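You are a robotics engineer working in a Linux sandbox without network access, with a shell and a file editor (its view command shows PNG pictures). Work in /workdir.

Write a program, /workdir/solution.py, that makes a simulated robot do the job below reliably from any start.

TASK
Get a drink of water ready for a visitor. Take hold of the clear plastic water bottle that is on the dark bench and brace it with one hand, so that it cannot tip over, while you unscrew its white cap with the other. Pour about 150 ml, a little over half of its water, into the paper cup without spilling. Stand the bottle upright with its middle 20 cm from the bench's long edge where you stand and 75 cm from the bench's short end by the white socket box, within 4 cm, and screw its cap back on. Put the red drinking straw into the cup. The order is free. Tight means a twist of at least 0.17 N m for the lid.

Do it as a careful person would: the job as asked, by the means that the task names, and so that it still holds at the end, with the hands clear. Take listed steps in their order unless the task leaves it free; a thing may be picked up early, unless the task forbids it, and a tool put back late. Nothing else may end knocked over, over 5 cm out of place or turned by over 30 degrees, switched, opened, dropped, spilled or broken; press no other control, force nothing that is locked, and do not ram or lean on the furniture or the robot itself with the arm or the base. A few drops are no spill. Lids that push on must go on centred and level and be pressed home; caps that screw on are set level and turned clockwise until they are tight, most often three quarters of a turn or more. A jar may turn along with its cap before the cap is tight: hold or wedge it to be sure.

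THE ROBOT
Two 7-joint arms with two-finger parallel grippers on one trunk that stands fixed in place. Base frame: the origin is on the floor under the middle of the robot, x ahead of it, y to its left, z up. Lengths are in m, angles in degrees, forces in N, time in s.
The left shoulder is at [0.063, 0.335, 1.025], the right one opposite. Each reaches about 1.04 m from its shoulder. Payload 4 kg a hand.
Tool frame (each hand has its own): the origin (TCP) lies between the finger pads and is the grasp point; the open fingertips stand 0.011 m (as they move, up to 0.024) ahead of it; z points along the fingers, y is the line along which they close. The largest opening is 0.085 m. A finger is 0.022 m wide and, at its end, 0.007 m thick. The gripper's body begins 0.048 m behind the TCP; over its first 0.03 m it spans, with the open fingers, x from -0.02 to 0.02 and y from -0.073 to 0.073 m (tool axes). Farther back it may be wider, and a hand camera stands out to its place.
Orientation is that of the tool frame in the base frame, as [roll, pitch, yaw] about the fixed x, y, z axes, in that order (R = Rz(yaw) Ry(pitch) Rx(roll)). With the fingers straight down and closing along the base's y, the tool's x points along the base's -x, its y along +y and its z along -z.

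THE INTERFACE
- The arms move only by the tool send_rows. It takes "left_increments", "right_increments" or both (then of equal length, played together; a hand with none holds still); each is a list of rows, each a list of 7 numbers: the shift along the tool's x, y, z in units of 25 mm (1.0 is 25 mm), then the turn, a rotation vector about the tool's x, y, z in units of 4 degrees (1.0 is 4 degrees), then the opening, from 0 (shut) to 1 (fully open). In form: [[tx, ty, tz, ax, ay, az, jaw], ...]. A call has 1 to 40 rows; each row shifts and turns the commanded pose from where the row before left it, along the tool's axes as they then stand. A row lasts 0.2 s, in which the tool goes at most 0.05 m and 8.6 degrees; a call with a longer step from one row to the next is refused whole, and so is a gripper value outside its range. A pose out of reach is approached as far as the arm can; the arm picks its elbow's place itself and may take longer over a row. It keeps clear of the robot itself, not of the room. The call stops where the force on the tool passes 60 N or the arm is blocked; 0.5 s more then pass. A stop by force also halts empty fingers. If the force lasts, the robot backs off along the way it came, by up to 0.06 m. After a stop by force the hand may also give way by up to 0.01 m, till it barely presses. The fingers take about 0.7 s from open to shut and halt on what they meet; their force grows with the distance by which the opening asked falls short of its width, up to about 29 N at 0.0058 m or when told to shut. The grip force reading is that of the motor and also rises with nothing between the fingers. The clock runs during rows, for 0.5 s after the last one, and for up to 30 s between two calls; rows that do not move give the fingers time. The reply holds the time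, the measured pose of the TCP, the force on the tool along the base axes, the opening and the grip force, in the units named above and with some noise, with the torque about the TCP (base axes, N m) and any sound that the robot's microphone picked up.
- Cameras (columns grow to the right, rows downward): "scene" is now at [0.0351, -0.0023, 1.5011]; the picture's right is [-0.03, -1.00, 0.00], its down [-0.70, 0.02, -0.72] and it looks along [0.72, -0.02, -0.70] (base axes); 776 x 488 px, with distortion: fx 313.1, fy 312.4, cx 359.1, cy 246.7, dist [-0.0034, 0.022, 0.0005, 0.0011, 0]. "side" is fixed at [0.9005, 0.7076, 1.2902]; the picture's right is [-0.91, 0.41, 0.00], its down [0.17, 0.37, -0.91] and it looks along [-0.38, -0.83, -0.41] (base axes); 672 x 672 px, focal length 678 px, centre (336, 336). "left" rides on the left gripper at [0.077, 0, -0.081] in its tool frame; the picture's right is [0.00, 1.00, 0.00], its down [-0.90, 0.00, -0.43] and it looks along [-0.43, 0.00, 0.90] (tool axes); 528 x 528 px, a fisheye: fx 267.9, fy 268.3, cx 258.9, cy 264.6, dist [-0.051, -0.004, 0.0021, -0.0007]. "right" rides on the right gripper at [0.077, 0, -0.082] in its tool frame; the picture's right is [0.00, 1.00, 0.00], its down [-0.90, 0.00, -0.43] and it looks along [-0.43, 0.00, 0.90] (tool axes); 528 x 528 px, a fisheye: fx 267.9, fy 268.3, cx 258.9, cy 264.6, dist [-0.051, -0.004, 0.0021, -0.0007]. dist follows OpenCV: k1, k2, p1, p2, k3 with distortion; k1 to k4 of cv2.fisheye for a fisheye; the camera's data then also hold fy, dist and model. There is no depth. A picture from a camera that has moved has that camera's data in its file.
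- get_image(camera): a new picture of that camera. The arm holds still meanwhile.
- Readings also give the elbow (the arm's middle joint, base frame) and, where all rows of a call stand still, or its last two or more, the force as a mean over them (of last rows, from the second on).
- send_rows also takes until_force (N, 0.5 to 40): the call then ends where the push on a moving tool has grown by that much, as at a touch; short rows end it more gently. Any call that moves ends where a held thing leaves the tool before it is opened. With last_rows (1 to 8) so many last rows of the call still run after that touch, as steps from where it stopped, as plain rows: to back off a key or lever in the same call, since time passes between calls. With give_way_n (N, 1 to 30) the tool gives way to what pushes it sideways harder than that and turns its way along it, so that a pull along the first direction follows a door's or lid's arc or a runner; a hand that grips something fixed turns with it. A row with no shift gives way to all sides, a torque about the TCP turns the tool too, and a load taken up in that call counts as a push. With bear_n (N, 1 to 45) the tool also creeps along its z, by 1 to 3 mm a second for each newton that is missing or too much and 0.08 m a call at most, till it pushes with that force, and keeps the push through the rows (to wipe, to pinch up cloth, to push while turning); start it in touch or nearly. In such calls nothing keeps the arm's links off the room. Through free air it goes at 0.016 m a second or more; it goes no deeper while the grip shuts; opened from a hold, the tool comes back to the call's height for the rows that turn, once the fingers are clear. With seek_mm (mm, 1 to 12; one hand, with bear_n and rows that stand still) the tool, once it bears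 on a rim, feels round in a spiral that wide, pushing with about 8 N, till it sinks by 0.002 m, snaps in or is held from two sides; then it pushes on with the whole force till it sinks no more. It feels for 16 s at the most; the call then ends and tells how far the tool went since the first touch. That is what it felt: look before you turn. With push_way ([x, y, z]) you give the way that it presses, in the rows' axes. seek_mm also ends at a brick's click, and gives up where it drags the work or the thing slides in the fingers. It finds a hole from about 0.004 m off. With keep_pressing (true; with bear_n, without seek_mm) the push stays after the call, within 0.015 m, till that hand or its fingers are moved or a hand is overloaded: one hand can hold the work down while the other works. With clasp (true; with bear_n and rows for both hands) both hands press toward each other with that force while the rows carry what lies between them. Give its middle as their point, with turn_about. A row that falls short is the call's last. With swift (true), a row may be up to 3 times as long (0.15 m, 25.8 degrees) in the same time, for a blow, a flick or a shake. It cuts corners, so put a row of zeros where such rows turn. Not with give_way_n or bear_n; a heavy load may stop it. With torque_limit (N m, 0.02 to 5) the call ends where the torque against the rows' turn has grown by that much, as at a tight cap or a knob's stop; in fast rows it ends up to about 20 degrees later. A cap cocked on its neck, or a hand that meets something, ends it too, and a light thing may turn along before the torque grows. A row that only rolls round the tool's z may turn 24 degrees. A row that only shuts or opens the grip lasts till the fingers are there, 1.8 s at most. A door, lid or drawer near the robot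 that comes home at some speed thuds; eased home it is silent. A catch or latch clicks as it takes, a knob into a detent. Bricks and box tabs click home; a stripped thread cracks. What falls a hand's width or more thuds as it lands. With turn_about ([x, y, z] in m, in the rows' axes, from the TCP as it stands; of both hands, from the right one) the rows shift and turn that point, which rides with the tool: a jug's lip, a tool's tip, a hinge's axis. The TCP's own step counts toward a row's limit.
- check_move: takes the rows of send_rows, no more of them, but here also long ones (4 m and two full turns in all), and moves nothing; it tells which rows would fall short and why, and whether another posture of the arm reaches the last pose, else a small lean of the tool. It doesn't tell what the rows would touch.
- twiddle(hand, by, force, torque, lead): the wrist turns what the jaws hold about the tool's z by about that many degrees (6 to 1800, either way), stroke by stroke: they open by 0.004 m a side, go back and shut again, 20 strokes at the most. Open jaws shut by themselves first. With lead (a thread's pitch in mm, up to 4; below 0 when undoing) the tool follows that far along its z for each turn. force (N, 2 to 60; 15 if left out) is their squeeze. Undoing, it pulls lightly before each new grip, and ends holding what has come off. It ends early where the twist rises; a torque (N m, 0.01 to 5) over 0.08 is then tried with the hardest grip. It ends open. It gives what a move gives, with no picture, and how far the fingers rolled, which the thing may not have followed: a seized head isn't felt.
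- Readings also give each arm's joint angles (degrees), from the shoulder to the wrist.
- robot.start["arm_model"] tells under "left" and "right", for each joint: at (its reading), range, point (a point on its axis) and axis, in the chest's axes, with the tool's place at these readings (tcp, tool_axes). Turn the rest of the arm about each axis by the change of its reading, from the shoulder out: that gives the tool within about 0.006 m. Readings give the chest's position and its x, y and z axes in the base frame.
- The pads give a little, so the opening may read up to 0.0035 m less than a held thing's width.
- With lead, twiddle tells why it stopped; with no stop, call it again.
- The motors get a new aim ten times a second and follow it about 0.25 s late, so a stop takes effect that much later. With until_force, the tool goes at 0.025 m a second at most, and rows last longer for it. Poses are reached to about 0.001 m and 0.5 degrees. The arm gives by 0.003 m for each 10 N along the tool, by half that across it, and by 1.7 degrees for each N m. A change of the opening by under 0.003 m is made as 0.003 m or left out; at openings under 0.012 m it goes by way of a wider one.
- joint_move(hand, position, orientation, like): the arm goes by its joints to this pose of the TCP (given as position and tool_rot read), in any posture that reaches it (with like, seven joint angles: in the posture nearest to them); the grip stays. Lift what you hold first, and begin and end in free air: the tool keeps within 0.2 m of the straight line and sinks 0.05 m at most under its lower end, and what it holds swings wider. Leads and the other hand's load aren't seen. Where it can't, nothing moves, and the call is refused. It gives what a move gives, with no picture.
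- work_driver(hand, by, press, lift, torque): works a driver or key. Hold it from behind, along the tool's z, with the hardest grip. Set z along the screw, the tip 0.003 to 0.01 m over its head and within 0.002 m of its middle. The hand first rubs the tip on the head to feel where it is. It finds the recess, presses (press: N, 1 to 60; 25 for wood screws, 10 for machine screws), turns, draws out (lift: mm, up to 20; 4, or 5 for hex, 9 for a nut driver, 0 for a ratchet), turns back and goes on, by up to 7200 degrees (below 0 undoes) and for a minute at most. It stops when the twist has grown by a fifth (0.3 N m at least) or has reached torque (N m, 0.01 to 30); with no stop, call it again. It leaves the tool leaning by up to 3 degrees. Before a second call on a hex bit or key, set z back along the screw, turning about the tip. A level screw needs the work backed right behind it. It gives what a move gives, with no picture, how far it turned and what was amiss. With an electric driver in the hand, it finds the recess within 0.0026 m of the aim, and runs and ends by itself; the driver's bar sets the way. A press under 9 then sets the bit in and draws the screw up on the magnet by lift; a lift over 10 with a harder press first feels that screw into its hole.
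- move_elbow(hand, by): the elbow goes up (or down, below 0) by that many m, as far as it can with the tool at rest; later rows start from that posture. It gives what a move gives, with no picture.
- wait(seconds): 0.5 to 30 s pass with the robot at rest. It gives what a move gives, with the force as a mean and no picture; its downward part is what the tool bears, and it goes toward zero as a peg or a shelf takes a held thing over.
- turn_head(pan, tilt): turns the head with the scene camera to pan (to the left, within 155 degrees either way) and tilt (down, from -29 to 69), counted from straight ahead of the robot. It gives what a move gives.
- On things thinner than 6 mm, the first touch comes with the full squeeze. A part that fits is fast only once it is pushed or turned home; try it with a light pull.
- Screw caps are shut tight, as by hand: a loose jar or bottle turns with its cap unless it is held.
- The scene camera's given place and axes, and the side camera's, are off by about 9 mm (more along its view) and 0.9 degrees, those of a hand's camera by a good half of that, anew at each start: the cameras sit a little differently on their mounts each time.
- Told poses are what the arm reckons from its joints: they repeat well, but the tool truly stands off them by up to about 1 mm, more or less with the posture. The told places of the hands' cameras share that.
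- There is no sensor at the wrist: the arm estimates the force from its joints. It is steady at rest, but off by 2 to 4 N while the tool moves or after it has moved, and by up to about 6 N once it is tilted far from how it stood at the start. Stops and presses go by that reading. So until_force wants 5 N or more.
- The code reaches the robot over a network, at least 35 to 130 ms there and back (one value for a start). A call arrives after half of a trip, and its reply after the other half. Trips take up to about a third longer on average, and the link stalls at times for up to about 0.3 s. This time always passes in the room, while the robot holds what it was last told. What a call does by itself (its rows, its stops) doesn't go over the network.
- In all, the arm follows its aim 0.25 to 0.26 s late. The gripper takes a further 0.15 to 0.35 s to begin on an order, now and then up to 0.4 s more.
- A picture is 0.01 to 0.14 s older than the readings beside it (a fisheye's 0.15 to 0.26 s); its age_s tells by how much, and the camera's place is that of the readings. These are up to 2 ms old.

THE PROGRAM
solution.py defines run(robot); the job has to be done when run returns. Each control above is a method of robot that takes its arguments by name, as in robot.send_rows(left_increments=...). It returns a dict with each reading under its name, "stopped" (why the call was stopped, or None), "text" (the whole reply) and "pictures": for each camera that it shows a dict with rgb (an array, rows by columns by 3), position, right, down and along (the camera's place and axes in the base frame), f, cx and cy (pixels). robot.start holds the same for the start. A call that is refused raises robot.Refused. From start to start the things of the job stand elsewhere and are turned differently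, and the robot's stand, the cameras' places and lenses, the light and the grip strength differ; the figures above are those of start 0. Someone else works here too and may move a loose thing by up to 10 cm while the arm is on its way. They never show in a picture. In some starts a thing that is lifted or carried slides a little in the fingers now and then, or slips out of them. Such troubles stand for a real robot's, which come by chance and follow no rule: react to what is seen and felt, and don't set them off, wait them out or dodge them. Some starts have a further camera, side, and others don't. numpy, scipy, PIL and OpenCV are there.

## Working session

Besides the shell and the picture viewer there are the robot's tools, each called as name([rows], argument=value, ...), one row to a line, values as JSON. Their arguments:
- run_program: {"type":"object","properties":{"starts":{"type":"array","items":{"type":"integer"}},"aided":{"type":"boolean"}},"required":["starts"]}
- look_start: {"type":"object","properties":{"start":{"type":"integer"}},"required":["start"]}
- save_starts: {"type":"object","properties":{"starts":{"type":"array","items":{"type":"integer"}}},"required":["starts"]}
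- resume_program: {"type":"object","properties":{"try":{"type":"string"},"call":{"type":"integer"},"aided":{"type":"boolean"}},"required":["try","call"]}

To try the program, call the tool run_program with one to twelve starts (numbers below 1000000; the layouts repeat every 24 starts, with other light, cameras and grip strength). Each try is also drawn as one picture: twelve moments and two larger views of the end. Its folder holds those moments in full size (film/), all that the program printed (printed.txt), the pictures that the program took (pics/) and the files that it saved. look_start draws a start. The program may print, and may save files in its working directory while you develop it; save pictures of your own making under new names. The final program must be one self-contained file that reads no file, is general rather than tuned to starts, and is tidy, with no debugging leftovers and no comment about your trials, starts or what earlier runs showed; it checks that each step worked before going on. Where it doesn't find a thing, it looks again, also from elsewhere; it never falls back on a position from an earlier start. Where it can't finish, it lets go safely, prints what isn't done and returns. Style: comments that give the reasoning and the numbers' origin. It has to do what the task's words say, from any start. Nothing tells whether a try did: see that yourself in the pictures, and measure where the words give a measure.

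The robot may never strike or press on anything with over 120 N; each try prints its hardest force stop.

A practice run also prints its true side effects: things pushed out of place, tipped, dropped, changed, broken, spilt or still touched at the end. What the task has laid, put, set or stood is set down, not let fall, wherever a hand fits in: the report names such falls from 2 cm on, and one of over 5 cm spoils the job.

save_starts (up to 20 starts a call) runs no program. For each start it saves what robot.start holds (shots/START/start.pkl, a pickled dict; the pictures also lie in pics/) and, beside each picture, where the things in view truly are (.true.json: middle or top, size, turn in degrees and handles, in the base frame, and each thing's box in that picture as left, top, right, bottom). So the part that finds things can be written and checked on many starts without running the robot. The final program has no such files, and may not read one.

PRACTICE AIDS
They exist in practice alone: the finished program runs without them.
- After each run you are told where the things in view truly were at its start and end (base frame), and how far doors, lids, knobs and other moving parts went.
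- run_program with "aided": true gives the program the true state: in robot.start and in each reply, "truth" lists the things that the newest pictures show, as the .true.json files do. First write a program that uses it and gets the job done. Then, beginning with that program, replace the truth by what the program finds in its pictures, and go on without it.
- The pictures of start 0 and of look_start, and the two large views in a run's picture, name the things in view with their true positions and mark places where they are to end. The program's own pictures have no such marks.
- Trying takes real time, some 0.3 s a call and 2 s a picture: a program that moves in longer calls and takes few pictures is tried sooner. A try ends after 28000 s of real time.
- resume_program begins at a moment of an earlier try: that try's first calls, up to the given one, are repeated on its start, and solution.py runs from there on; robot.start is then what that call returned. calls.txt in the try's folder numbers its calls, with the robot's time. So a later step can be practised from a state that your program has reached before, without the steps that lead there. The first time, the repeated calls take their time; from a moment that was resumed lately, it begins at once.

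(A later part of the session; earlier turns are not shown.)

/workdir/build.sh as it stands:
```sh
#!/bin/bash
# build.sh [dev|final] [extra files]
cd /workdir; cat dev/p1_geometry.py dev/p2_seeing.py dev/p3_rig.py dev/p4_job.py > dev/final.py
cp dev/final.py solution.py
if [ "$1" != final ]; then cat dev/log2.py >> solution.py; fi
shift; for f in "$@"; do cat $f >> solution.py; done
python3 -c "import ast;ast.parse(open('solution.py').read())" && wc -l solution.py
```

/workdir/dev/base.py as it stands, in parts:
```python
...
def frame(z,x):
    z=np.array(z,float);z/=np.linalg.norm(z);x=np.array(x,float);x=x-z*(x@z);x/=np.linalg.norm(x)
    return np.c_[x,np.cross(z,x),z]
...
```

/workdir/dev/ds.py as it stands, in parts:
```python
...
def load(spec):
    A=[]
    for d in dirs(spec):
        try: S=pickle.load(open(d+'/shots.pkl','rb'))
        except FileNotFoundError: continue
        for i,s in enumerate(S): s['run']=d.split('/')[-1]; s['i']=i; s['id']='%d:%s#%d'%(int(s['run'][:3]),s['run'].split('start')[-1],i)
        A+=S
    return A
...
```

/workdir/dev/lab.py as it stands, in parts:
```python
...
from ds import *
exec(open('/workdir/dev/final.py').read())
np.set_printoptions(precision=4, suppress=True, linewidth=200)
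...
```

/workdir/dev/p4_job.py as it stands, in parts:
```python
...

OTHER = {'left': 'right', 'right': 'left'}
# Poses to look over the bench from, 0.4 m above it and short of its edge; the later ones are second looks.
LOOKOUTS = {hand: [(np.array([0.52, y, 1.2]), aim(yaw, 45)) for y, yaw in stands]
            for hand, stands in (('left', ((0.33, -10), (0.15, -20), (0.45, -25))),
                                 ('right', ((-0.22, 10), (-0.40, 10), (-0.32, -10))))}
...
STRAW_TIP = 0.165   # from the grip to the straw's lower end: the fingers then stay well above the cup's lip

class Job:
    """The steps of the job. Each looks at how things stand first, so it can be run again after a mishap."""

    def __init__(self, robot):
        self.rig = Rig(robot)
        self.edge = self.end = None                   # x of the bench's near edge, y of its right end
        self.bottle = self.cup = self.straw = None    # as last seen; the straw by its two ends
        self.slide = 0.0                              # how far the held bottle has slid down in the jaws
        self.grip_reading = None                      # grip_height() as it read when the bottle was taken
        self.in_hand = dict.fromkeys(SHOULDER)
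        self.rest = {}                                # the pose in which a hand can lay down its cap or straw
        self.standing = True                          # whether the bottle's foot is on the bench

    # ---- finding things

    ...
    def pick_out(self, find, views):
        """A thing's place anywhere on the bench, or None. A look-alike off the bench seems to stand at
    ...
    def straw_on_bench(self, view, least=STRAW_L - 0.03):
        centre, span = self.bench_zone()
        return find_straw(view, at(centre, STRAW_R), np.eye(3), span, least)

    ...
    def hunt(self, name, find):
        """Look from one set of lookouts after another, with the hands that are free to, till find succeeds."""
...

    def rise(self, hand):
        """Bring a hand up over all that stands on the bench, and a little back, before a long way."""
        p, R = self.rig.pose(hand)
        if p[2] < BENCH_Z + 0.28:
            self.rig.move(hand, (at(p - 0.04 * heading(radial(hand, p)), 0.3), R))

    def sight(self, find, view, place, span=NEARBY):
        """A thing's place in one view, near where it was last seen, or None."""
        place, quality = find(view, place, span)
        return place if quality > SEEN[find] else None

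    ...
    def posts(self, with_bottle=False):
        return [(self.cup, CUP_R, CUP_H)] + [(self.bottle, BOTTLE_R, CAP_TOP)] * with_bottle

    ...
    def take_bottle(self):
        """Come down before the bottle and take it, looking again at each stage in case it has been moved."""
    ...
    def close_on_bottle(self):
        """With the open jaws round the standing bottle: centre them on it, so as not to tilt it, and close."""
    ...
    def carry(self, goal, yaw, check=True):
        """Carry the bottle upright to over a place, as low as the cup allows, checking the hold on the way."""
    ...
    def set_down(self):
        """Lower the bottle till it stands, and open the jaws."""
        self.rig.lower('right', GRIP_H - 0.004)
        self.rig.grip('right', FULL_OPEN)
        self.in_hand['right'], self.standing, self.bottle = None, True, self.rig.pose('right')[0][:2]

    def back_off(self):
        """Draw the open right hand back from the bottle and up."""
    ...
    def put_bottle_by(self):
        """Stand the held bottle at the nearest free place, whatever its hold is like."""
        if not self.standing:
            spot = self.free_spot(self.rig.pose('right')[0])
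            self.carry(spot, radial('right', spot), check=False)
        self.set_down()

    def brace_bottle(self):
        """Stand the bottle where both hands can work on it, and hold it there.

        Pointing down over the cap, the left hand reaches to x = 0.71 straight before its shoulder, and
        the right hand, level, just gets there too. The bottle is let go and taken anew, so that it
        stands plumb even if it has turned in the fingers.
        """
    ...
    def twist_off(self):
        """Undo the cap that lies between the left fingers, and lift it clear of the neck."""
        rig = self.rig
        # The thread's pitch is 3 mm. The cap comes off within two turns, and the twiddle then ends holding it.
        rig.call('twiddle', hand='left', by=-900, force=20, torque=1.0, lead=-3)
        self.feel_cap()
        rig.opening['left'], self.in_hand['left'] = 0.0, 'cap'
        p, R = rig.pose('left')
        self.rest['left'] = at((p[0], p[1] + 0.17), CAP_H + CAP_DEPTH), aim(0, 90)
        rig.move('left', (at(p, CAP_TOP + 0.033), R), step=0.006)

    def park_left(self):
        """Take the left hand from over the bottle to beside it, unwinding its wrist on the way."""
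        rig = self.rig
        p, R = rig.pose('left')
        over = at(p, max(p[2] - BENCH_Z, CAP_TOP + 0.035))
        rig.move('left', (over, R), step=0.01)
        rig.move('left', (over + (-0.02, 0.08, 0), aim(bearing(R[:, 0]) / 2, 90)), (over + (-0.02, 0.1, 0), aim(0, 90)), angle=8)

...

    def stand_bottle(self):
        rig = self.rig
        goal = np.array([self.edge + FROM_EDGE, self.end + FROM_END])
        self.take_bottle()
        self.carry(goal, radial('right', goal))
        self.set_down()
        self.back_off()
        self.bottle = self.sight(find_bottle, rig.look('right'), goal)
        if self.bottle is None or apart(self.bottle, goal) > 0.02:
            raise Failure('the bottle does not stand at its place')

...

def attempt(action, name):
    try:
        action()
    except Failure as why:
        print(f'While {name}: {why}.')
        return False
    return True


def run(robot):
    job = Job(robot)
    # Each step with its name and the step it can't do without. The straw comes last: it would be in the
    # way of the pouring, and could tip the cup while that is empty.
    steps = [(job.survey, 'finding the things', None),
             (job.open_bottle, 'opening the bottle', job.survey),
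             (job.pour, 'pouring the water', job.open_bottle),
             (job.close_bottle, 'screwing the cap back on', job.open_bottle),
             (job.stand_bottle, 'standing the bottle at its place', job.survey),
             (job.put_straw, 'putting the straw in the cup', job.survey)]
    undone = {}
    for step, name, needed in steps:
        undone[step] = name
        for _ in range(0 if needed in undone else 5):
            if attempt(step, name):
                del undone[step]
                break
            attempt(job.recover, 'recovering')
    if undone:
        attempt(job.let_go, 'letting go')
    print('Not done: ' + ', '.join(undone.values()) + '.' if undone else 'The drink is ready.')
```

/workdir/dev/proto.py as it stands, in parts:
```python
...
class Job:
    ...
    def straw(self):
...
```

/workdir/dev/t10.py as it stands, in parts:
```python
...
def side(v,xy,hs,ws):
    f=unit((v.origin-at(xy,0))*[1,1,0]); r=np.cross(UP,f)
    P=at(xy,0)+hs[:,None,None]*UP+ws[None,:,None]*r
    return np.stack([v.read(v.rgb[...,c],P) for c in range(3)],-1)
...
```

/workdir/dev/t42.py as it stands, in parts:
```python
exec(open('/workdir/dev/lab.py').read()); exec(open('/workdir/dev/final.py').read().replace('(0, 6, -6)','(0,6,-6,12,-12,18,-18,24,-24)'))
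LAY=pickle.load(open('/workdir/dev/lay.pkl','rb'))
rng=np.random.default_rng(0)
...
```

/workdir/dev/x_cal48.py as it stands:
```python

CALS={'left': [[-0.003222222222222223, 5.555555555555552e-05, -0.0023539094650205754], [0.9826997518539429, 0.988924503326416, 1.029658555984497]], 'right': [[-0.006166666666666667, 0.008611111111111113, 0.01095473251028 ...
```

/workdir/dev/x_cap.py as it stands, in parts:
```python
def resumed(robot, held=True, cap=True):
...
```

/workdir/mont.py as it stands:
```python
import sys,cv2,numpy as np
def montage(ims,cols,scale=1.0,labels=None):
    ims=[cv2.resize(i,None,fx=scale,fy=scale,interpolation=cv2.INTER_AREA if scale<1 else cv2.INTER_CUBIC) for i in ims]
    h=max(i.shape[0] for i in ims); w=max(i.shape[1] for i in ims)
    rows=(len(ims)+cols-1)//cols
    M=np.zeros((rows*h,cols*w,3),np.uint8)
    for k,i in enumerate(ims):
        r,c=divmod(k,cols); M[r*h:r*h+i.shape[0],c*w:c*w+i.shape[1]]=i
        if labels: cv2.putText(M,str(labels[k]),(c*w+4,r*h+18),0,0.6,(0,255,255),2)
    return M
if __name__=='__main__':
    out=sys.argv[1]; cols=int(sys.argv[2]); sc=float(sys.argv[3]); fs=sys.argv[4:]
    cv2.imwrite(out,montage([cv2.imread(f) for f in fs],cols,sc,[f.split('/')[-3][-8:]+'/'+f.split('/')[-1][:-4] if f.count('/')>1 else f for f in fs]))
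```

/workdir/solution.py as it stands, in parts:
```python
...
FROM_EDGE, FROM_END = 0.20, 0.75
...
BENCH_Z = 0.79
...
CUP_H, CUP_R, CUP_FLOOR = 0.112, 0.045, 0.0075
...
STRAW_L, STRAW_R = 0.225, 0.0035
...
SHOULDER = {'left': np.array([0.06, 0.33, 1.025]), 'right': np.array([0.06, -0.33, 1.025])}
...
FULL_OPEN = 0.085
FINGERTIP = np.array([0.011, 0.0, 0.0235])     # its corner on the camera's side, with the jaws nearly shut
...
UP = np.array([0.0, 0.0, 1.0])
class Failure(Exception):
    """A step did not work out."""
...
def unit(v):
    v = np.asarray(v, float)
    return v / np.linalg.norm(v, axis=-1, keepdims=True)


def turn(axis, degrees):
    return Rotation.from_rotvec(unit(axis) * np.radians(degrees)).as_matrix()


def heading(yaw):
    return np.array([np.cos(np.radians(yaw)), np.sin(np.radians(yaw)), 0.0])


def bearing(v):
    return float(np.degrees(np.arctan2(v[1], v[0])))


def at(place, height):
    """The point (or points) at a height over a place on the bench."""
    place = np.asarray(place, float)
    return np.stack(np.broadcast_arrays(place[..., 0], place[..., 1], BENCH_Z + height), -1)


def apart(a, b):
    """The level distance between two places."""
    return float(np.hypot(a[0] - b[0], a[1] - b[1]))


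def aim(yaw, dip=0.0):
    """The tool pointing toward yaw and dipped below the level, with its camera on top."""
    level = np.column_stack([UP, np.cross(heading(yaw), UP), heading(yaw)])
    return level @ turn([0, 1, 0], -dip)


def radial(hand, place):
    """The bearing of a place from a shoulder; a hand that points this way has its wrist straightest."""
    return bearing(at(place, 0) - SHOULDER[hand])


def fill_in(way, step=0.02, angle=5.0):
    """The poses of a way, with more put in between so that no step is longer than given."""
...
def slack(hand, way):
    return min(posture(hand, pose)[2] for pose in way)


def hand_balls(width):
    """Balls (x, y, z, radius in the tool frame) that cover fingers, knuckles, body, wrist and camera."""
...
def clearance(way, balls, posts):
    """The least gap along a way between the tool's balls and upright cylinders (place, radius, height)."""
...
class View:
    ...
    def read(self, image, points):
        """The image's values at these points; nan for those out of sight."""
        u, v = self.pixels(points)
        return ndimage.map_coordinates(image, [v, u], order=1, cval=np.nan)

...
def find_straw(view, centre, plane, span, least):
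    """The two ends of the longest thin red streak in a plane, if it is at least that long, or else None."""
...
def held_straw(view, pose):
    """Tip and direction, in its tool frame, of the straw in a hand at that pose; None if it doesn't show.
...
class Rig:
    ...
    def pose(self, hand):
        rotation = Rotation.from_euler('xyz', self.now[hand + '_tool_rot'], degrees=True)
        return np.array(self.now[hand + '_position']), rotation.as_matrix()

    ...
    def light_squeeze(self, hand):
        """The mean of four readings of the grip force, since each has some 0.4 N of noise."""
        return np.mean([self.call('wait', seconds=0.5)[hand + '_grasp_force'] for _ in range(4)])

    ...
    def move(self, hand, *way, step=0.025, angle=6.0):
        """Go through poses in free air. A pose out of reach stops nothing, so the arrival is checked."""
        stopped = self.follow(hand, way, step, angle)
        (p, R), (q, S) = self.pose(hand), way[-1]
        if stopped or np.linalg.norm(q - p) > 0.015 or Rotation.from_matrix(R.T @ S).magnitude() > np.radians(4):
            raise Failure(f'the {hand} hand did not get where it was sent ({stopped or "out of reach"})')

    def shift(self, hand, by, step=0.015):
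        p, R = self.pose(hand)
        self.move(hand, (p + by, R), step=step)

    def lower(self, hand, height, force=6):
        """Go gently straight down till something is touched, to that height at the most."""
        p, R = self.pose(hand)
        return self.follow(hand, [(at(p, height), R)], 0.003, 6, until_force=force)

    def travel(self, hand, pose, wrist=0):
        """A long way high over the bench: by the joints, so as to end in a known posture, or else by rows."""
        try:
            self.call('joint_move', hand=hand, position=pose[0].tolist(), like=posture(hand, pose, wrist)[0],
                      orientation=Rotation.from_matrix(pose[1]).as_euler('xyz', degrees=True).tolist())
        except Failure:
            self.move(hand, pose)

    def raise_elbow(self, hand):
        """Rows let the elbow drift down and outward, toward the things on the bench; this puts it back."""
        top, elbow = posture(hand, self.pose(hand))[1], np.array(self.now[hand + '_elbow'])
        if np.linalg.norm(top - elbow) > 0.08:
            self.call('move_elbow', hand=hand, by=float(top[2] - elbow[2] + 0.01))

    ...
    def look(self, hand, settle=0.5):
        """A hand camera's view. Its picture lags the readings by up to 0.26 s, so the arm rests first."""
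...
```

```bash
cd /workdir && cp dev/p4_job.py dev/p4_job_v1.bak && python3 - <<'E'
s=open('dev/p4_job.py').read()
a=s.index("    def stand_bottle(self):"); b=s.index("def attempt(action, name):")
new='''    def goal(self):
        return np.array([self.edge + FROM_EDGE, self.end + FROM_END])

    def clear_goal(self):
        """A straw that lies at the bottle's place, or too near it for the hand to pass, goes in the cup first."""
        if find_straw(self.rig.look('left'), at(self.goal(), STRAW_R), np.eye(3), (0.075, 0.075), 0.04) is not None:
            self.leave_bottle()
            self.put_straw()

    def stand_bottle(self):
        goal = self.goal()
        self.take_bottle()
        self.carry(goal, radial('right', goal))
        self.set_down()
        self.back_off()
        self.bottle = self.sight(find_bottle, self.rig.look('right'), goal)
        if self.bottle is None or apart(self.bottle, goal) > 0.02:
            raise Failure('the bottle does not stand at its place')

    # ---- the straw, which the left hand takes while the right one watches

    def plan_insertion(self, tip, along):
        """Merit and poses over and in the cup, for a straw with this tip and direction in the tool frame."""
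        straight, plans = radial('left', self.cup), []
        plumb = np.degrees(np.arctan2(along[2], -along[0]))     # the dip at which the straw hangs straight down
        for yaw, slant in itertools.product(straight + np.array([0, -15, 15]), (-20, -10, 0, 10, 20, 25)):
            R = aim(yaw, plumb - slant)
            # The tip ends 7 mm over the cup's floor, and off its middle so that a slanted straw clears the lip.
            inside = at(self.cup, CUP_FLOOR + 0.007) + 0.0008 * slant * heading(yaw) - R @ tip, R
            over = inside[0] - 0.145 * R @ along, R
            way = fill_in([over, inside], 0.04)
            room, spare = clearance(way, hand_balls(0.025), self.posts(True)), slack('left', way)
            if room > 0.005 and spare > 0:
                merit = min(room, 0.025) + min(spare, 0.02) - 1e-4 * (abs(slant) + abs(yaw - straight))
                plans.append((merit, over, inside))
        return max(plans, key=lambda plan: plan[0], default=None)

    def plan_straw(self):
        """The straw's ends (the upper one first) and the lean and roll that suit both the pick and the cup."""
        plans = []
        for ends, lean, roll in itertools.product((self.straw, self.straw[::-1]), (25, 35), range(-24, 25, 6)):
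            p, R = straw_grip(ends, lean, roll)
            way = fill_in([(p + (-0.04, 0, 0.07), R), (p, R)], 0.03)
            room, spare = clearance(way, hand_balls(0.025), self.posts(True)), slack('left', way)
            if room > 0.008 and spare > 0:
                insertion = self.plan_insertion(R.T @ (ends[1] - p), R.T @ unit(ends[1] - ends[0]))
                if insertion:
                    merit = insertion[0] + min(room, 0.02) + min(spare, 0.02) - 4e-3 * abs(roll) - 5e-4 * lean
                    plans.append((merit, ends, lean, roll))
        if not plans:
            raise Failure("the hand can't bring the straw to the cup")
        return max(plans, key=lambda plan: plan[0])[1:]

    def watch_pose(self):
        """Where the right hand waits to see the straw over the cup: 0.28 m off, square to the left arm.
        It points 25 degrees short of the cup, which spares its wrist; the fisheye sees the cup all the same."""
        away = radial('left', self.cup) - 90
        return at(self.cup, 0.34) + 0.28 * heading(away), aim(away + 180 - 25, 20)

    def pick_straw(self, ends, lean, roll):
        """Take the straw up off the bench; gives its tip and direction in the tool frame."""
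        rig = self.rig
        p, R = straw_grip(ends, lean, roll)
        high = p + (-0.12, 0, 0.3), R
        rig.travel('left', high)
        rig.grip('left', 0.025)
        for offset in ((-0.04, 0, 0.07), (0, 0, 0.012)):
            # From close by the fingers hide the far end; the near one and the direction are what counts.
            seen = self.straw_on_bench(rig.look('left'), least=0.12)
            if seen is not None and (seen[1] - seen[0]) @ (ends[1] - ends[0]) < 0:
                seen = seen[::-1]
            if seen is None or apart(seen[0], ends[0]) > 0.03:
                raise Failure('the straw is not where it was')
            ends = np.array([seen[0], seen[0] + STRAW_L * unit(seen[1] - seen[0])])
            p, R = straw_grip(ends, lean, roll)
            rig.move('left', (p + offset, R), step=0.02)

        # The fingertips find the bench and then rise a hair, so as not to stick on it and close with a jerk.
        # In a rolled hand one finger lies lower, and rises as it closes; so that hand finds the bench twice.
        for opening in (0.025, 0.012) if abs(roll) > 6 else (0.025,):
            rig.grip('left', opening)
            rig.lower('left', p[2] - BENCH_Z - 0.006)
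            rig.shift('left', 0.0015 * UP)
        # The straw is a thin tube: it is held from about 6 mm down and crushed under 4.6 mm. The jaws land
        # by chance up to 1 mm off what is asked, so they ask for what is safe till one closing holds.
        for _ in range(15):
            rig.grip('left', 0.0059)
            if rig.light_squeeze('left') > 1:
                break
            rig.grip('left', 0.014)
        else:
            raise Failure('the fingers did not get the straw')
        p, R = self.rest = rig.pose('left')
        self.in_hand['left'] = 'straw'
        rig.shift('left', (-0.02, 0, 0.03), step=0.01)
        rig.move('left', high)
        return R.T @ (ends[1] - p), R.T @ unit(ends[1] - ends[0])

    def feel_straw(self):
        if self.rig.light_squeeze('left') < 0.4:
            self.in_hand['left'] = None
            raise Failure('the straw has left the hand')

    def insert_straw(self, tip, along):
        """Bring the straw over the cup, see from the side where its tip and the cup are, and put it in."""
        rig, settled = self.rig, False
        for _ in range(4):
            self.feel_straw()
            plan = self.plan_insertion(tip, along)
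            if plan is None:
                raise Failure('the straw has turned too far in the fingers')
            _, over, inside = plan
            rig.move('left', over)
            if settled:
                break
            rig.raise_elbow('left')
            view = rig.look('right')
            seen, cup = held_straw(view, rig.pose('left')), self.sight(find_cup, view, self.cup)
            if seen is None or cup is None:
                self.feel_straw()
                raise Failure("the straw and the cup can't both be seen")
            settled = np.linalg.norm(seen[0] - tip) < 0.02 and apart(cup, self.cup) < 0.02
            (tip, along), self.cup = seen, cup
        else:
            raise Failure("the straw's tip can't be brought over the cup")
        rig.move('left', inside, step=0.015)
        rig.grip('left', 0.04)
        self.in_hand['left'] = None
        rig.shift('left', 0.02 * UP - 0.07 * inside[1][:, 2])
        rig.shift('left', 0.1 * UP - 0.03 * inside[1][:, 2], step=0.025)

    def straw_in_cup(self, view):
        """Whether a red streak rises from the cup's mouth."""
        across = unit(np.cross(UP, at(self.cup, 0) - view.origin))
        ends = find_straw(view, at(self.cup, 0.16), (UP, across), (0.12, 0.15), 0.05)
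        return ends is not None and min(apart(end, self.cup) for end in ends) < CUP_R

    def put_straw(self):
        rig = self.rig
        if self.straw_put:
            return
        ends = self.straw_on_bench(rig.look('left'))
        self.straw = self.hunt('straw', self.pick_out_straw) if ends is None else ends
        grip = self.plan_straw()
        self.rise('right')
        rig.move('right', self.watch_pose())
        cup = self.sight(find_cup, rig.look('right'), self.cup)
        self.cup = self.hunt('cup', lambda views: self.pick_out(find_cup, views)) if cup is None else cup
        if cup is None:
            raise Failure('the cup is not where it was')
        self.insert_straw(*self.pick_straw(*grip))
        # Leaning toward one camera the straw is a mere dot, but then the other has it from the side.
        self.straw_put = any(self.straw_in_cup(rig.look(hand)) for hand in ('right', 'left'))
        rig.move('left', LOOKOUTS['left'][0])
        if not self.straw_put:
            raise Failure('the straw does not stand in the cup')

    # ---- mishaps

    def lay_down(self):
        """Lay the cap or the straw that the left hand holds on the bench."""
        rig = self.rig
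        p, R = self.rest
        if rig.pose('left')[0][2] > BENCH_Z + 0.06:
            self.rise('left')
            rig.move('left', (p + (-0.12, 0, 0.28), R))
        rig.move('left', (p + 0.02 * UP, R))
        rig.lower('left', p[2] - BENCH_Z)
        rig.grip('left', 0.045)
        self.in_hand['left'] = None
        self.rise('left')

    def recover(self):
        """After a failed step: the straw laid down, the left hand away from the bottle, and the bottle
        standing, either in a fresh grip or with the right hand drawn back."""
        rig = self.rig
        if self.in_hand['left'] == 'straw':
            self.lay_down()
        if apart(rig.pose('left')[0], rig.pose('right')[0]) < 0.08:
            self.park_left()
        p, R = rig.pose('right')
        if self.in_hand['right'] == 'bottle':
            self.put_bottle_by()
            self.close_on_bottle()
        elif p[2] < BENCH_Z + 0.15 and R[2, 0] > 0.8:
            rig.grip('right', FULL_OPEN)
            self.back_off()

    def let_go(self):
        """Set down whatever the hands still hold, and take them clear."""
        self.leave_bottle()
        if self.in_hand['left']:
            self.lay_down()
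        for hand in SHOULDER:
            self.rise(hand)


'''
s=s[:a]+new+s[b:]
s=s.replace("""OTHER = {'left': 'right', 'right': 'left'}
""","")
s=s.replace("""        self.rest = {}                                # the pose in which a hand can lay down its cap or straw
""","""        self.rest = None                              # the pose in which the left hand can lay down what it holds
""")
s=s.replace("""        self.standing = True                          # whether the bottle's foot is on the bench
""","""        self.standing = True                          # whether the bottle's foot is on the bench
        self.straw_put = False
""")
s=s.replace("self.rest['left'] = at(","self.rest = at(")
s=s.replace("""        self.set_down()

    def brace_bottle(self):""","""        self.set_down()

    def leave_bottle(self):
        if self.in_hand['right'] == 'bottle':
            self.put_bottle_by()
            self.back_off()

    def brace_bottle(self):""")
s=s.replace('''

class Job:''','''

def straw_grip(ends, lean, roll):
    """The pose that takes the straw near ends[0], with the fingertips' lower corner on the bench.

    The fingers lean toward the far end, so that the straw later hangs down from a hand that is nearly
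    level. Rolled about the straw, the hand reaches farther out.
    """
    along = unit(ends[1] - ends[0])
    R = turn(along, roll) @ aim(bearing(-along), 90 + lean)
    return at(ends[0] + (STRAW_L - STRAW_TIP) * along, 0) - R @ FINGERTIP, R


class Job:''')
s=s.replace("""             (job.stand_bottle, 'standing""","""             (job.clear_goal, "clearing the bottle's place", job.survey),
             (job.stand_bottle, 'standing""")
open('dev/p4_job.py','w').write(s)
E
./build.sh dev; grep -n "OTHER" solution.py; grep -n "close_bottle\|stand_bottle" runs/017_start48/log.txt | tail -30 | cut -c1-200
```

```text
1272 solution.py
129:108 pic 30 right check_hold<carry<brace_bottle<close_bottle tle[0.714, 0.095, 0.931]/1 cup[0.771, -0.191, 0.846]/0 raw[0.76, 0.137, 0.793]/90 lid[0.687, 0.461, 1.013]/1
132:111 pic 31 right check_hold<carry<brace_bottle<close_bottle tle[0.71, 0.228, 0.929]/0 cup[0.771, -0.191, 0.846]/0 raw[0.76, 0.137, 0.793]/90 lid[0.687, 0.461, 1.013]/1
135:114 pic 32 right check_hold<carry<brace_bottle<close_bottle tle[0.706, 0.361, 0.931]/0 cup[0.771, -0.191, 0.846]/0 raw[0.76, 0.137, 0.793]/90 lid[0.687, 0.461, 1.013]/1
139:118 pic 33 right close_on_bottle<brace_bottle<close_bottle tle[0.707, 0.361, 0.89]/0 cup[0.771, -0.191, 0.846]/0 raw[0.76, 0.137, 0.793]/90 lid[0.687, 0.461, 1.013]/1
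143:122 pic 34 right close_on_bottle<brace_bottle<close_bottle tle[0.708, 0.361, 0.891]/0 cup[0.771, -0.191, 0.846]/0 raw[0.76, 0.137, 0.793]/90 lid[0.687, 0.461, 1.013]/1
147:126 pic 35 left sight_top<close_bottle tle[0.708, 0.361, 0.891]/0 cup[0.771, -0.191, 0.846]/0 raw[0.76, 0.137, 0.793]/90 lid[0.707, 0.394, 1.012]/1
150:129 pic 36 left sight_top<close_bottle tle[0.708, 0.361, 0.891]/0 cup[0.771, -0.191, 0.846]/0 raw[0.76, 0.137, 0.793]/90 lid[0.706, 0.323, 1.013]/1
155:131 229.1 send_ l close_bottle [0.7086, 0.3595, 1.0239] q [-3, 54, -3, 24, 3, 102, 2] F [0.4, -0.4, 0.2] w 0.0312 33.4 
156:132 231.4 send_ l close_bottle [0.7084, 0.3603, 1.0074] q [-3, 53, -3, 29, 3, 97, 2] F [1.4, 0.0, 0.1] w 0.0312 33.3 stopped in row 8 (left hand): the force on the tool changed by as much as was a
157:133 260.9 twidd l close_bottle [0.7084, 0.3587, 1.0051] q [-4, 53, -6, 30, 5, 97, 34] F [-0.8, -0.9, 0.6] w 0.0473 0.0 fingers rolled: 250.0 | strokes: 4 | stopped: the twist at the wrist rose to 
160:136 267.4 send_ l close_bottle [0.5194, 0.3304, 1.1998] q [-18, -9, -7, 103, -22, 45, 31] F [-0.4, 0.0, -0.7] w 0.0499 0.0 
163:140 pic 37 right check_hold<carry<stand_bottle tle[0.784, 0.258, 0.925]/0 cup[0.771, -0.191, 0.846]/0 raw[0.76, 0.137, 0.793]/90 lid[0.784, 0.258, 1.023]/0
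166:143 pic 38 right check_hold<carry<stand_bottle tle[0.858, 0.155, 0.926]/0 cup[0.771, -0.191, 0.846]/0 raw[0.76, 0.137, 0.793]/90 lid[0.859, 0.155, 1.024]/0
172:149 pic 39 right stand_bottle tle[0.859, 0.156, 0.89]/0 cup[0.771, -0.191, 0.846]/0 raw[0.76, 0.137, 0.793]/90 lid[0.859, 0.156, 0.989]/0
```

```bash
cd /workdir && cat > dev/x_roll.py <<'E'
def _run(robot):
    job=resumed(robot,True,False); rig=job.rig; rig.opening['left']=0.05
    job.leave_bottle(); rig.travel('right',LOOKOUTS['right'][0])
    for dx in (0.035,0.06,0.085,0.10,None):
        ends=job.straw_on_bench(rig.look('left'))
        job.straw=job.hunt('straw',job.pick_out_straw) if ends is None else ends
        g=job.plan_straw(); print('straw',job.straw.mean(0),'lean,roll',g[1:])
        try: job.pick_straw(*g); job.feel_straw(); print(' picked')
        except Failure as e:
            print(' failed',e); job.rise('left'); rig.travel('left',LOOKOUTS['left'][0]); break
        if dx is not None:
            job.straw=np.array([[0.76+dx,0.025,0.7935],[0.76+dx,0.25,0.7935]])
            g=job.plan_straw(); p,R=straw_grip(*g); job.rest=p+0.002*UP,R
        job.lay_down(); rig.travel('left',LOOKOUTS['left'][0])
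E
sed -n '1,/^def _run/p' dev/x_cap.py | sed '$d' > dev/x_res.py; ./build.sh dev dev/x_cal48.py dev/x_res.py dev/x_roll.py
```

```text
1300 solution.py
```

resume_program(try="017_start48", call=136, aided=true)

```text
start 48: the program crashed; ended at 408 s after 114 calls; force stops 0; side effects: none; picture: runs/031_start48/film.png
truly, at the start (base frame, m): water bottle middle [0.845, -0.024, 0.89], turned -137.0 degrees; paper cup middle [0.771, -0.191, 0.846], turned -167.0 degrees; demo bench top [1.04, 0.09, 0.79], turned -90.0 degrees; drinking straw middle [0.76, 0.137, 0.793], turned 0.0 degrees
truly, at the end (base frame, m): water bottle middle [0.708, 0.361, 0.89], turned -88.0 degrees; paper cup middle [0.771, -0.191, 0.846], turned -167.0 degrees; demo bench top [1.04, 0.09, 0.79], turned -90.0 degrees; drinking straw middle [0.761, 0.137, 0.793], turned 1.0 degrees; lid middle [0.708, 0.361, 0.989], turned 172.0 degrees; locating pin middle [0.998, 0.089, 0.845], turned -90.0 degrees; locating pin middle [0.998, 0.107, 0.845], turned -90.0 degrees; pin block middle [0.98, 0.08, 0.803], turned -90.0 degrees; locating pin middle [0.998, 0.071, 0.845], turned -90.0 degrees; locating pin middle [0.998, 0.053, 0.845], turned -90.0 degrees; flag desk stand middle [0.975, 0.21, 0.806], turned -90.0 degrees; hex key middle [0.97, -0.03, 0.792], turned -10.0 degrees; flag desk stand middle [0.98, 0.3, 0.806], turned -90.0 degrees; kitchen scale tare button middle [1.094, 0.045, 0.809], slid to -0.0 (shut 0.0, open 0.002)
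truly, parts that move: kitchen scale tare button slides from 0 (shut) to 2 (open) mm: -0 at the start, -0 to -0 on the way, -0 at the end
straw [0.7584 0.14   0.7935] lean,roll (25, -18)
 failed the fingers did not get the straw
Traceback (most recent call last):
  File "solution.py", line 1294, in _run
    try: job.pick_straw(*g); job.feel_straw(); print(' picked')
         ~~~~~~~~~~~~~~^^^^
  File "solution.py", line 1088, in pick_straw
    raise Failure('the fingers did not get the straw')
<run_path>.Failure: the fingers did not get the straw

During handling of the above exception, another exception occurred:

Traceback (most recent call last):
  File "solution.py", line 1269, in run
    try: _run(robot)
         ~~~~^^^^^^^
  File "solution.py", line 1296, in _run
    print(' failed',e); job.rise('left'); rig.travel('left',LOOKOUTS['left'][0]); break
                        ~~~~~~~~^^^^^^^^
  File "solution.py", line 610, in rise
    self.rig.move(hand, (at(p - 0.04 * heading(radial(hand, p)), 0.3), R))
    ~~~~~~~~~~~~~^^^^^^^^^^^^^^^^^^^^^^^^^^^^^^^^^^^^^^^^^^^^^^^^^^^^^^^^^
  File "solution.py", line 491, in move
    raise Failure(f'the {hand} hand did not get where it was sent ({stopped or "out of reach"})')
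<run_path>.Failure: the left hand did not get where it was sent (out of reach)
```

```bash
cd /workdir && cut -c1-230 runs/031_start48/log.txt | head -50; python3 dev/ds.py 31 3 0.7 1 2 3 4 5
```

```text
  2 pic 0 right  tle[0.707, 0.36, 0.891]/0 cup[0.771, -0.191, 0.846]/0 raw[0.76, 0.137, 0.793]/90 lid[0.707, 0.36, 0.989]/0
      > grip_height ((0.09299999999999999), np.float32(0.53433543))
  3 269.7 send_ r set_down [0.7076, 0.3588, 0.8848] q [47, 79, 0, 56, 1, -45, -1] F [3.4, -2.4, 3.0] w 0.0564 11.3 
  4 271.1 send_ r set_down [0.7073, 0.3587, 0.881] q [47, 80, 0, 56, 1, -46, -1] F [0.7, -3.6, 0.1] w 0.0848 0.0 
  5 273.2 send_ r back_off [0.6391, 0.2845, 0.8819] q [46, 71, 0, 83, 1, -64, 0] F [2.4, -0.4, -0.5] w 0.0848 0.1 
  6 275.9 send_ r back_off [0.6402, 0.286, 1.1089] q [45, 41, -2, 79, 1, -14, 1] F [2.1, -1.9, 0.2] w 0.0848 0.0 
  7 279.5 joint r  [0.5195, -0.2203, 1.2005] q [15, -8, -1, 102, 6, 41, -9] F [0.3, -2.8, -1.3] w 0.0848 0.1 
  9 pic 1 left  tle[0.708, 0.361, 0.89]/0 cup[0.771, -0.191, 0.846]/0 raw[0.76, 0.137, 0.793]/90 lid[0.708, 0.361, 0.989]/0
      > find_straw [[0.7594 0.252  0.7935]  [0.7573 0.028  0.7935]]
 10 284.8 joint l pick_straw [0.6305, 0.0878, 1.1144] q [38, 46, 1, 33, 30, 102, 56] F [0.7, 0.9, 2.0] w 0.0499 0.1 
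 11 286.2 send_ l pick_straw [0.6305, 0.0882, 1.1147] q [38, 46, 1, 33, 30, 102, 56] F [0.9, 0.8, 2.2] w 0.0252 0.1 
 13 pic 2 left pick_straw tle[0.708, 0.361, 0.89]/0 cup[0.771, -0.191, 0.846]/0 raw[0.76, 0.137, 0.793]/90 lid[0.708, 0.361, 0.989]/0
      > find_straw [[0.7634 0.254  0.7935]  [0.7599 0.024  0.7935]]
 14 290.8 send_ l pick_straw [0.7131, 0.0839, 0.8856] q [34, 62, 1, 41, 30, 78, 47] F [-0.2, 0.9, 1.2] w 0.0252 0.1 
 16 pic 3 left pick_straw tle[0.708, 0.361, 0.89]/0 cup[0.771, -0.191, 0.846]/0 raw[0.76, 0.137, 0.793]/90 lid[0.708, 0.361, 0.989]/0
      > find_straw [[0.7611 0.256  0.7935]  [0.7607 0.024  0.7935]]
 17 293.5 send_ l pick_straw [0.7532, 0.0844, 0.8266] q [32, 73, 2, 26, 29, 81, 49] F [-1.2, 1.8, 0.9] w 0.0252 0.0 
 18 294.4 send_ l pick_straw [0.7529, 0.0841, 0.8268] q [32, 73, 2, 26, 29, 80, 49] F [-1.2, 2.2, 0.9] w 0.0252 0.1 
 19 296.2 send_ l pick_straw [0.7527, 0.0843, 0.8204] q [32, 74, 2, 27, 29, 80, 49] F [-0.7, 0.7, 2.1] w 0.0252 0.2 stopped in row 6 (left hand): the force on the tool changed by as much as was asked; the commanded pose now lies o
 20 297.0 send_ l pick_straw [0.7529, 0.0842, 0.8214] q [32, 74, 2, 27, 29, 80, 49] F [0.1, 1.1, 1.1] w 0.0252 0.0 
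 21 298.2 send_ l pick_straw [0.7528, 0.0842, 0.8215] q [32, 73, 2, 27, 29, 80, 49] F [0.1, 1.0, 1.2] w 0.012 0.1 
 22 299.8 send_ l pick_straw [0.7528, 0.0842, 0.8187] q [32, 74, 2, 27, 29, 80, 49] F [0.1, -1.0, 2.6] w 0.0124 0.2 stopped in row 5 (left hand): the force on the tool changed by as much as was asked; the commanded pose now lies o
 23 300.7 send_ l pick_straw [0.7531, 0.0842, 0.8197] q [32, 74, 2, 27, 29, 80, 49] F [1.7, 0.3, 0.7] w 0.012 0.0 
 24 301.7 send_ l pick_straw [0.7531, 0.0842, 0.8198] q [32, 74, 2, 27, 29, 80, 49] F [1.7, 0.3, 0.8] w 0.0065 0.1 
 29 307.5 send_ l pick_straw [0.7531, 0.0842, 0.8197] q [32, 74, 2, 27, 29, 80, 49] F [1.7, 0.3, 0.8] w 0.0144 0.0 
 30 308.7 send_ l pick_straw [0.753, 0.0842, 0.8197] q [32, 74, 2, 27, 29, 80, 49] F [1.7, 0.3, 0.8] w 0.0048 0.2 
 35 314.5 send_ l pick_straw [0.753, 0.0842, 0.8197] q [32, 74, 2, 27, 29, 80, 49] F [1.7, 0.3, 0.8] w 0.0139 0.0 
 36 315.8 send_ l pick_straw [0.753, 0.0841, 0.8197] q [32, 74, 2, 27, 29, 80, 49] F [1.7, 0.3, 0.8] w 0.006 0.0 
 41 321.7 send_ l pick_straw [0.753, 0.0842, 0.8197] q [32, 74, 2, 27, 29, 80, 49] F [1.7, 0.3, 0.9] w 0.0139 0.1 
 42 323.0 send_ l pick_straw [0.753, 0.0842, 0.8197] q [32, 74, 2, 27, 29, 80, 49] F [1.7, 0.3, 0.9] w 0.006 0.2 
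 47 328.7 send_ l pick_straw [0.753, 0.0842, 0.8197] q [32, 74, 2, 27, 29, 80, 49] F [1.7, 0.3, 0.9] w 0.0139 0.0 
 48 330.0 send_ l pick_straw [0.753, 0.0842, 0.8197] q [32, 74, 2, 27, 29, 80, 49] F [1.7, 0.3, 0.9] w 0.0065 0.1 
 53 335.8 send_ l pick_straw [0.753, 0.0842, 0.8197] q [32, 74, 2, 27, 29, 80, 49] F [1.6, 0.3, 0.9] w 0.0144 0.0 
 54 337.0 send_ l pick_straw [0.753, 0.0842, 0.8197] q [32, 74, 2, 27, 29, 80, 49] F [1.7, 0.3, 1.0] w 0.0048 0.0 
 59 342.8 send_ l pick_straw [0.753, 0.0842, 0.8197] q [32, 74, 2, 27, 29, 80, 49] F [1.7, 0.3, 0.9] w 0.0139 0.1 
 60 344.1 send_ l pick_straw [0.753, 0.0842, 0.8197] q [32, 74, 2, 27, 29, 80, 49] F [1.7, 0.3, 0.9] w 0.006 0.0 
 65 349.9 send_ l pick_straw [0.753, 0.0842, 0.8197] q [32, 74, 2, 27, 29, 80, 49] F [1.7, 0.3, 0.9] w 0.0139 0.0 
 66 351.1 send_ l pick_straw [0.753, 0.0842, 0.8197] q [32, 74, 2, 27, 29, 80, 49] F [1.7, 0.2, 0.9] w 0.006 0.0 
 71 356.8 send_ l pick_straw [0.753, 0.0842, 0.8197] q [32, 74, 2, 27, 29, 80, 49] F [1.7, 0.2, 0.8] w 0.0139 0.0 
 72 358.0 send_ l pick_straw [0.753, 0.0842, 0.8197] q [32, 74, 2, 27, 29, 80, 49] F [1.7, 0.2, 0.9] w 0.006 0.1 
 77 363.6 send_ l pick_straw [0.753, 0.0842, 0.8197] q [32, 74, 2, 27, 29, 80, 49] F [1.8, 0.3, 0.9] w 0.0139 0.0 
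 78 364.6 send_ l pick_straw [0.753, 0.0842, 0.8197] q [32, 74, 2, 27, 29, 80, 49] F [1.7, 0.3, 0.9] w 0.006 0.0 
 83 370.4 send_ l pick_straw [0.753, 0.0842, 0.8197] q [32, 74, 2, 27, 29, 80, 49] F [1.8, 0.4, 0.9] w 0.0139 0.1 
 84 371.5 send_ l pick_straw [0.753, 0.0842, 0.8197] q [32, 74, 2, 27, 29, 80, 49] F [1.8, 0.3, 0.9] w 0.0065 0.1 
 89 377.0 send_ l pick_straw [0.753, 0.0842, 0.8197] q [32, 74, 2, 27, 29, 80, 49] F [1.8, 0.3, 0.8] w 0.0144 0.1 
 90 378.2 send_ l pick_straw [0.753, 0.0842, 0.8197] q [32, 74, 2, 27, 29, 80, 49] F [1.8, 0.4, 0.9] w 0.0067 0.1 
 95 384.0 send_ l pick_straw [0.753, 0.0842, 0.8197] q [32, 74, 2, 27, 29, 80, 49] F [1.8, 0.4, 0.9] w 0.0137 0.0 
 96 385.2 send_ l pick_straw [0.753, 0.0842, 0.8197] q [32, 74, 2, 27, 29, 80, 49] F [1.7, 0.4, 0.8] w 0.0053 0.1 
101 391.0 send_ l pick_straw [0.753, 0.0842, 0.8197] q [32, 74, 2, 27, 29, 80, 49] F [1.8, 0.4, 0.7] w 0.0144 0.1 
102 392.2 send_ l pick_straw [0.753, 0.0842, 0.8197] q [32, 74, 2, 27, 29, 80, 49] F [1.7, 0.4, 0.8] w 0.0067 0.1 
```

View /workdir/runs/031_start48/film.png

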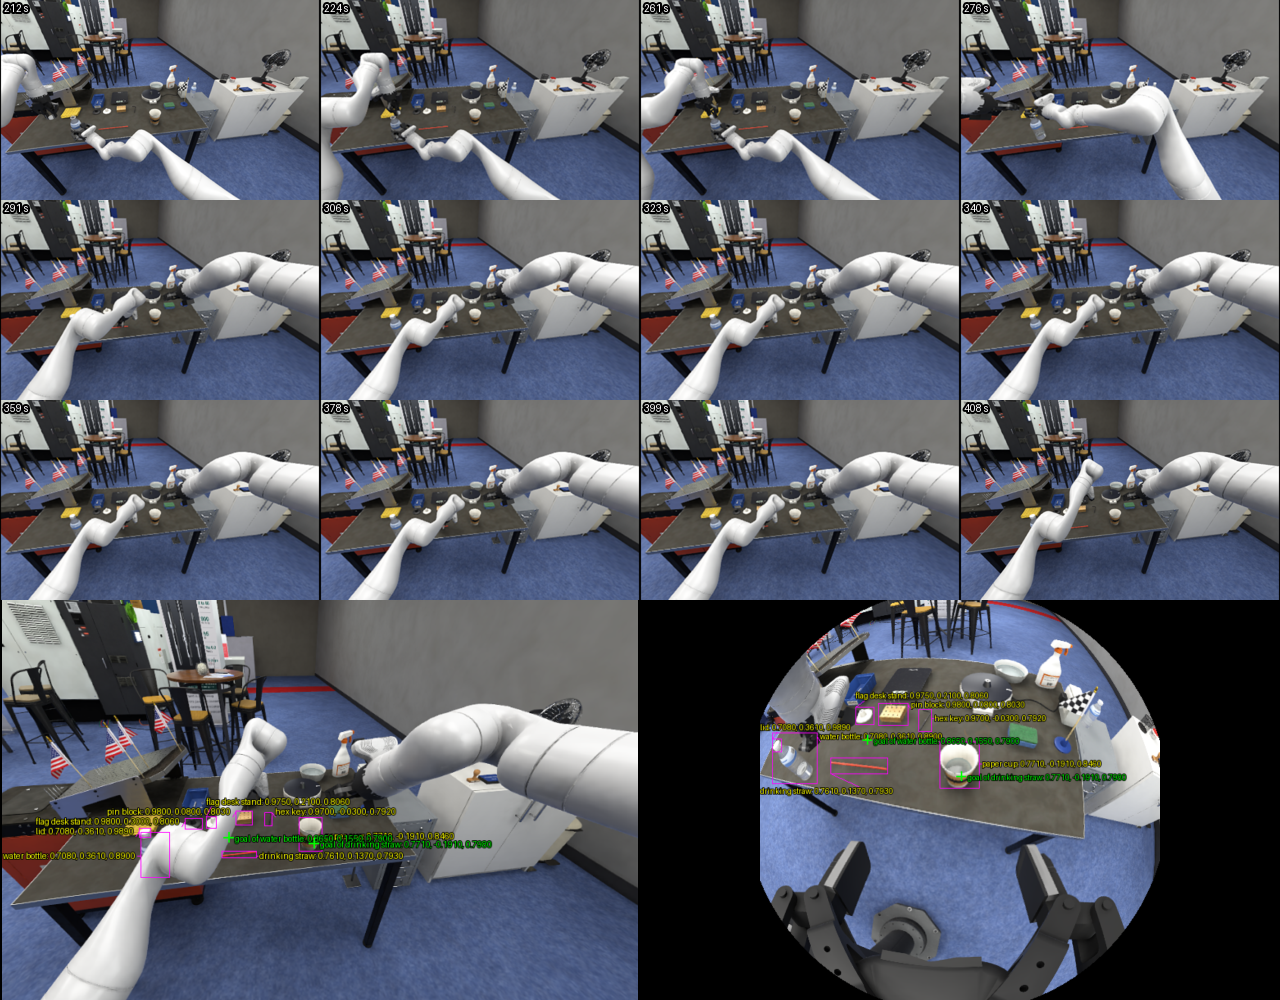

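```bash
cd /workdir && cat > dev/t43.py <<'E'
exec(open('/workdir/dev/lab.py').read())
src=open('/workdir/dev/final.py').read()
exec(src.replace('range(-24, 25, 6)',sys.argv[1]).replace('(25, 35)',sys.argv[2]))
LAY=pickle.load(open('/workdir/dev/lay.pkl','rb'))
import collections
from multiprocessing import Pool
def one(a):
    k,what,seed=a; rng=np.random.default_rng(seed)
    L=LAY[k]; j=Job.__new__(Job)
    edge=L['demo bench']['top'][0]-0.37; cy=L['demo bench']['top'][1]
    j.edge=edge-0.0; j.end=cy-0.68
    goal=np.array([edge+0.195,cy+0.065]); j.cup=np.array(L['paper cup']['centre'][:2])
    s=np.array(L['drinking straw']['centre']); yaw=90; d=np.zeros(3)
    for _ in range(100*(what!='none')):
        d=rng.uniform(0.04,0.1)*heading(rng.uniform(0,360))
        if s[0]+d[0]>edge+0.01: s=s+d; yaw+=rng.uniform(-25,25); break
    j.straw=np.array([s-0.1125*heading(yaw),s+0.1125*heading(yaw)])
    out=[]
    for name,b in (('G',goal),('S',np.array([max(min(edge + 0.07, 0.706), edge + 0.042), 0.36])),('N',np.array([2,2.]))):
        j.bottle=b
        try: e,lean,roll=j.plan_straw(); out.append(name if what!='none' else (name,'L' if e[0,1]>e[1,1] else 'R',lean,roll))
        except Failure: pass
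    return k,what,''.join(map(str,out)),min(apart(p,goal) for p in np.linspace(*j.straw,30))<0.075
with Pool(2) as P: R=P.map(one,[(k,'straw',100*k+s) for k in range(24) for s in range(6)]+[(k,'none',0) for k in range(24)])
for w in ('straw','none'): print(w,collections.Counter((r[2],r[3]) for r in R if r[1]==w))
E
python3 dev/t43.py '(0,6,-6)' '(25,35)'; python3 dev/t43.py '(0,6,-6,12,-12)' '(25,35)';  python3 dev/t43.py '(0,6,-6,12,-12)' '(15,25,35,45)'
```

```text
straw Counter({('GSN', False): 57, ('GN', True): 22, ('', True): 21, ('GN', False): 16, ('GSN', True): 10, ('SN', True): 7, ('SN', False): 7, ('N', True): 4})
none Counter({("('G', 'L', 25, 0)('N', 'L', 25, 0)", False): 13, ("('G', 'L', 25, 0)('S', 'L', 25, 0)('N', 'L', 25, 0)", False): 5, ("('G', 'L', 25, 0)('S', 'R', 25, -6)('N', 'L', 25, 0)", False): 3, ("('G', 'L', 25, 0)('S', 'R', 25, 0)('N', 'L', 25, 0)", False): 3})
straw Counter({('GSN', False): 69, ('GN', True): 20, ('GSN', True): 19, ('', True): 12, ('GN', False): 8, ('SN', True): 8, ('N', True): 5, ('SN', False): 3})
none Counter({("('G', 'L', 25, 0)('N', 'L', 25, 0)", False): 10, ("('G', 'L', 25, 0)('S', 'L', 25, 0)('N', 'L', 25, 0)", False): 5, ("('G', 'L', 25, 0)('S', 'R', 25, -6)('N', 'L', 25, 0)", False): 3, ("('G', 'L', 25, 0)('S', 'R', 25, -12)('N', 'L', 25, 0)", False): 3, ("('G', 'L', 25, 0)('S', 'R', 25, 0)('N', 'L', 25, 0)", False): 3})
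straw Counter({('GSN', False): 78, ('GSN', True): 31, ('GN', True): 12, ('SN', True): 12, ('', True): 9, ('GN', False): 1, ('SN', False): 1})
none Counter({("('G', 'L', 15, 0)('S', 'L', 15, 0)('N', 'L', 15, 0)", False): 13, ("('G', 'L', 25, 0)('S', 'L', 15, 0)('N', 'L', 15, 0)", False): 5, ("('G', 'L', 15, 0)('S', 'R', 15, -6)('N', 'L', 15, 0)", False): 3, ("('G', 'R', 15, 0)('S', 'R', 15, 0)('N', 'R', 15, 0)", False): 3})
```

```bash
cd /workdir && python3 - <<'E'
s=open('dev/p4_job.py').read()
a=s.index("    def plan_straw(self):"); b=s.index("    def watch_pose(self):")
s=s[:a]+'''    def plan_straw(self):
        """The straw's ends (the upper one first) and the lean and roll that suit both the pick and the cup.

        The surest grips are tried first. Rolled by over 12 degrees, one finger would pass over the straw.
        """
        straw = self.straw[np.argsort(-self.straw[:, 1])]
        for roll, lean, ends in itertools.product((0, 6, -6, 12, -12), (25, 35, 15, 45), (straw, straw[::-1])):
            p, R = straw_grip(ends, lean, roll)
            way = fill_in([(p + (-0.04, 0, 0.07), R), (p, R)], 0.03)
            if (clearance(way, hand_balls(0.025), self.posts(True)) > 0.008 and slack('left', way) > 0
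                    and self.plan_insertion(R.T @ (ends[1] - p), R.T @ unit(ends[1] - ends[0]))):
                return ends, lean, roll
        raise Failure("the hand can't bring the straw to the cup")

'''+s[b:]
s=s.replace('''        """Merit and poses over and in the cup, for a straw with this tip and direction in the tool frame."""''','''        """The poses over and in the cup for a straw with this tip and direction in the tool frame, or None."""''')
s=s.replace('''        return max(plans, key=lambda plan: plan[0], default=None)
''','''        return max(plans, key=lambda plan: plan[0])[1:] if plans else None
''')
s=s.replace("_, over, inside = plan","over, inside = plan")
old=s[s.index("    def rise(self, hand):"):s.index("    def sight(self, find")]
s=s.replace(old,'''    def rise(self, hand):
        """Bring a hand up over all that stands on the bench, and as far back as its reach needs."""
        p, R = self.rig.pose(hand)
        if p[2] < BENCH_Z + 0.28:
            ups = [(at(p - back * heading(radial(hand, p)), 0.3), R) for back in (0.04, 0.08, 0.12, 0.16)]
            self.rig.move(hand, next((up for up in ups if slack(hand, [up]) > 0), ups[0]))

''')
open('dev/p4_job.py','w').write(s)
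E
cat > dev/x_roll.py <<'E'
def _run(robot):
    job=resumed(robot,True,False); rig=job.rig; rig.opening['left']=0.05
    job.stand_bottle(); rig.travel('right',LOOKOUTS['right'][0])
    for lean,roll in ((25,12),(15,6),(45,12),(35,12),(15,12)):
        ends=job.straw_on_bench(rig.look('left'))
        job.straw=job.hunt('straw',job.pick_out_straw) if ends is None else ends
        g=job.plan_straw(); print('straw',job.straw.mean(0),'lean,roll',g[1:], 'forced',lean,roll)
        e=g[0]; roll=roll if straw_grip(e,lean,roll)[1][0,2]>0 else -roll
        try: job.pick_straw(e,lean,roll); job.feel_straw(); print(' picked',NCALL); job.lay_down()
        except Failure as e:
            print(' failed',e); job.rise('left')
        rig.travel('left',LOOKOUTS['left'][0])
E
./build.sh dev dev/x_cal48.py dev/x_res.py dev/x_roll.py
```

```text
1297 solution.py
```

resume_program(try="017_start48", call=136, aided=true)

```text
start 48: the program ran to its end; ended at 911 s after 490 calls; force stops 0; side effects: none; picture: runs/032_start48/film.png
truly, at the start (base frame, m): water bottle middle [0.845, -0.024, 0.89], turned -137.0 degrees; paper cup middle [0.771, -0.191, 0.846], turned -167.0 degrees; demo bench top [1.04, 0.09, 0.79], turned -90.0 degrees; drinking straw middle [0.76, 0.137, 0.793], turned 0.0 degrees
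truly, at the end (base frame, m): water bottle middle [0.861, 0.152, 0.89], turned -105.0 degrees; paper cup middle [0.771, -0.191, 0.846], turned -167.0 degrees; demo bench top [1.04, 0.09, 0.79], turned -90.0 degrees; drinking straw middle [0.782, 0.137, 0.793], turned 179.0 degrees; lid middle [0.861, 0.152, 0.989], turned 156.0 degrees
truly, parts that move: kitchen scale tare button slides from 0 (shut) to 2 (open) mm: -0 at the start, -0 to -0 on the way, -0 at the end
straw [0.7582 0.14   0.7935] lean,roll (25, 0) forced 25 12
 failed the fingers did not get the straw
straw [0.7636 0.141  0.7935] lean,roll (25, 0) forced 15 6
 picked [160]
straw [0.7633 0.14   0.7935] lean,roll (25, 0) forced 45 12
 failed the fingers did not get the straw
straw [0.7688 0.141  0.7935] lean,roll (25, 0) forced 35 12
 failed the fingers did not get the straw
straw [0.7756 0.14   0.7935] lean,roll (25, 0) forced 15 12
 failed the fingers did not get the straw
```

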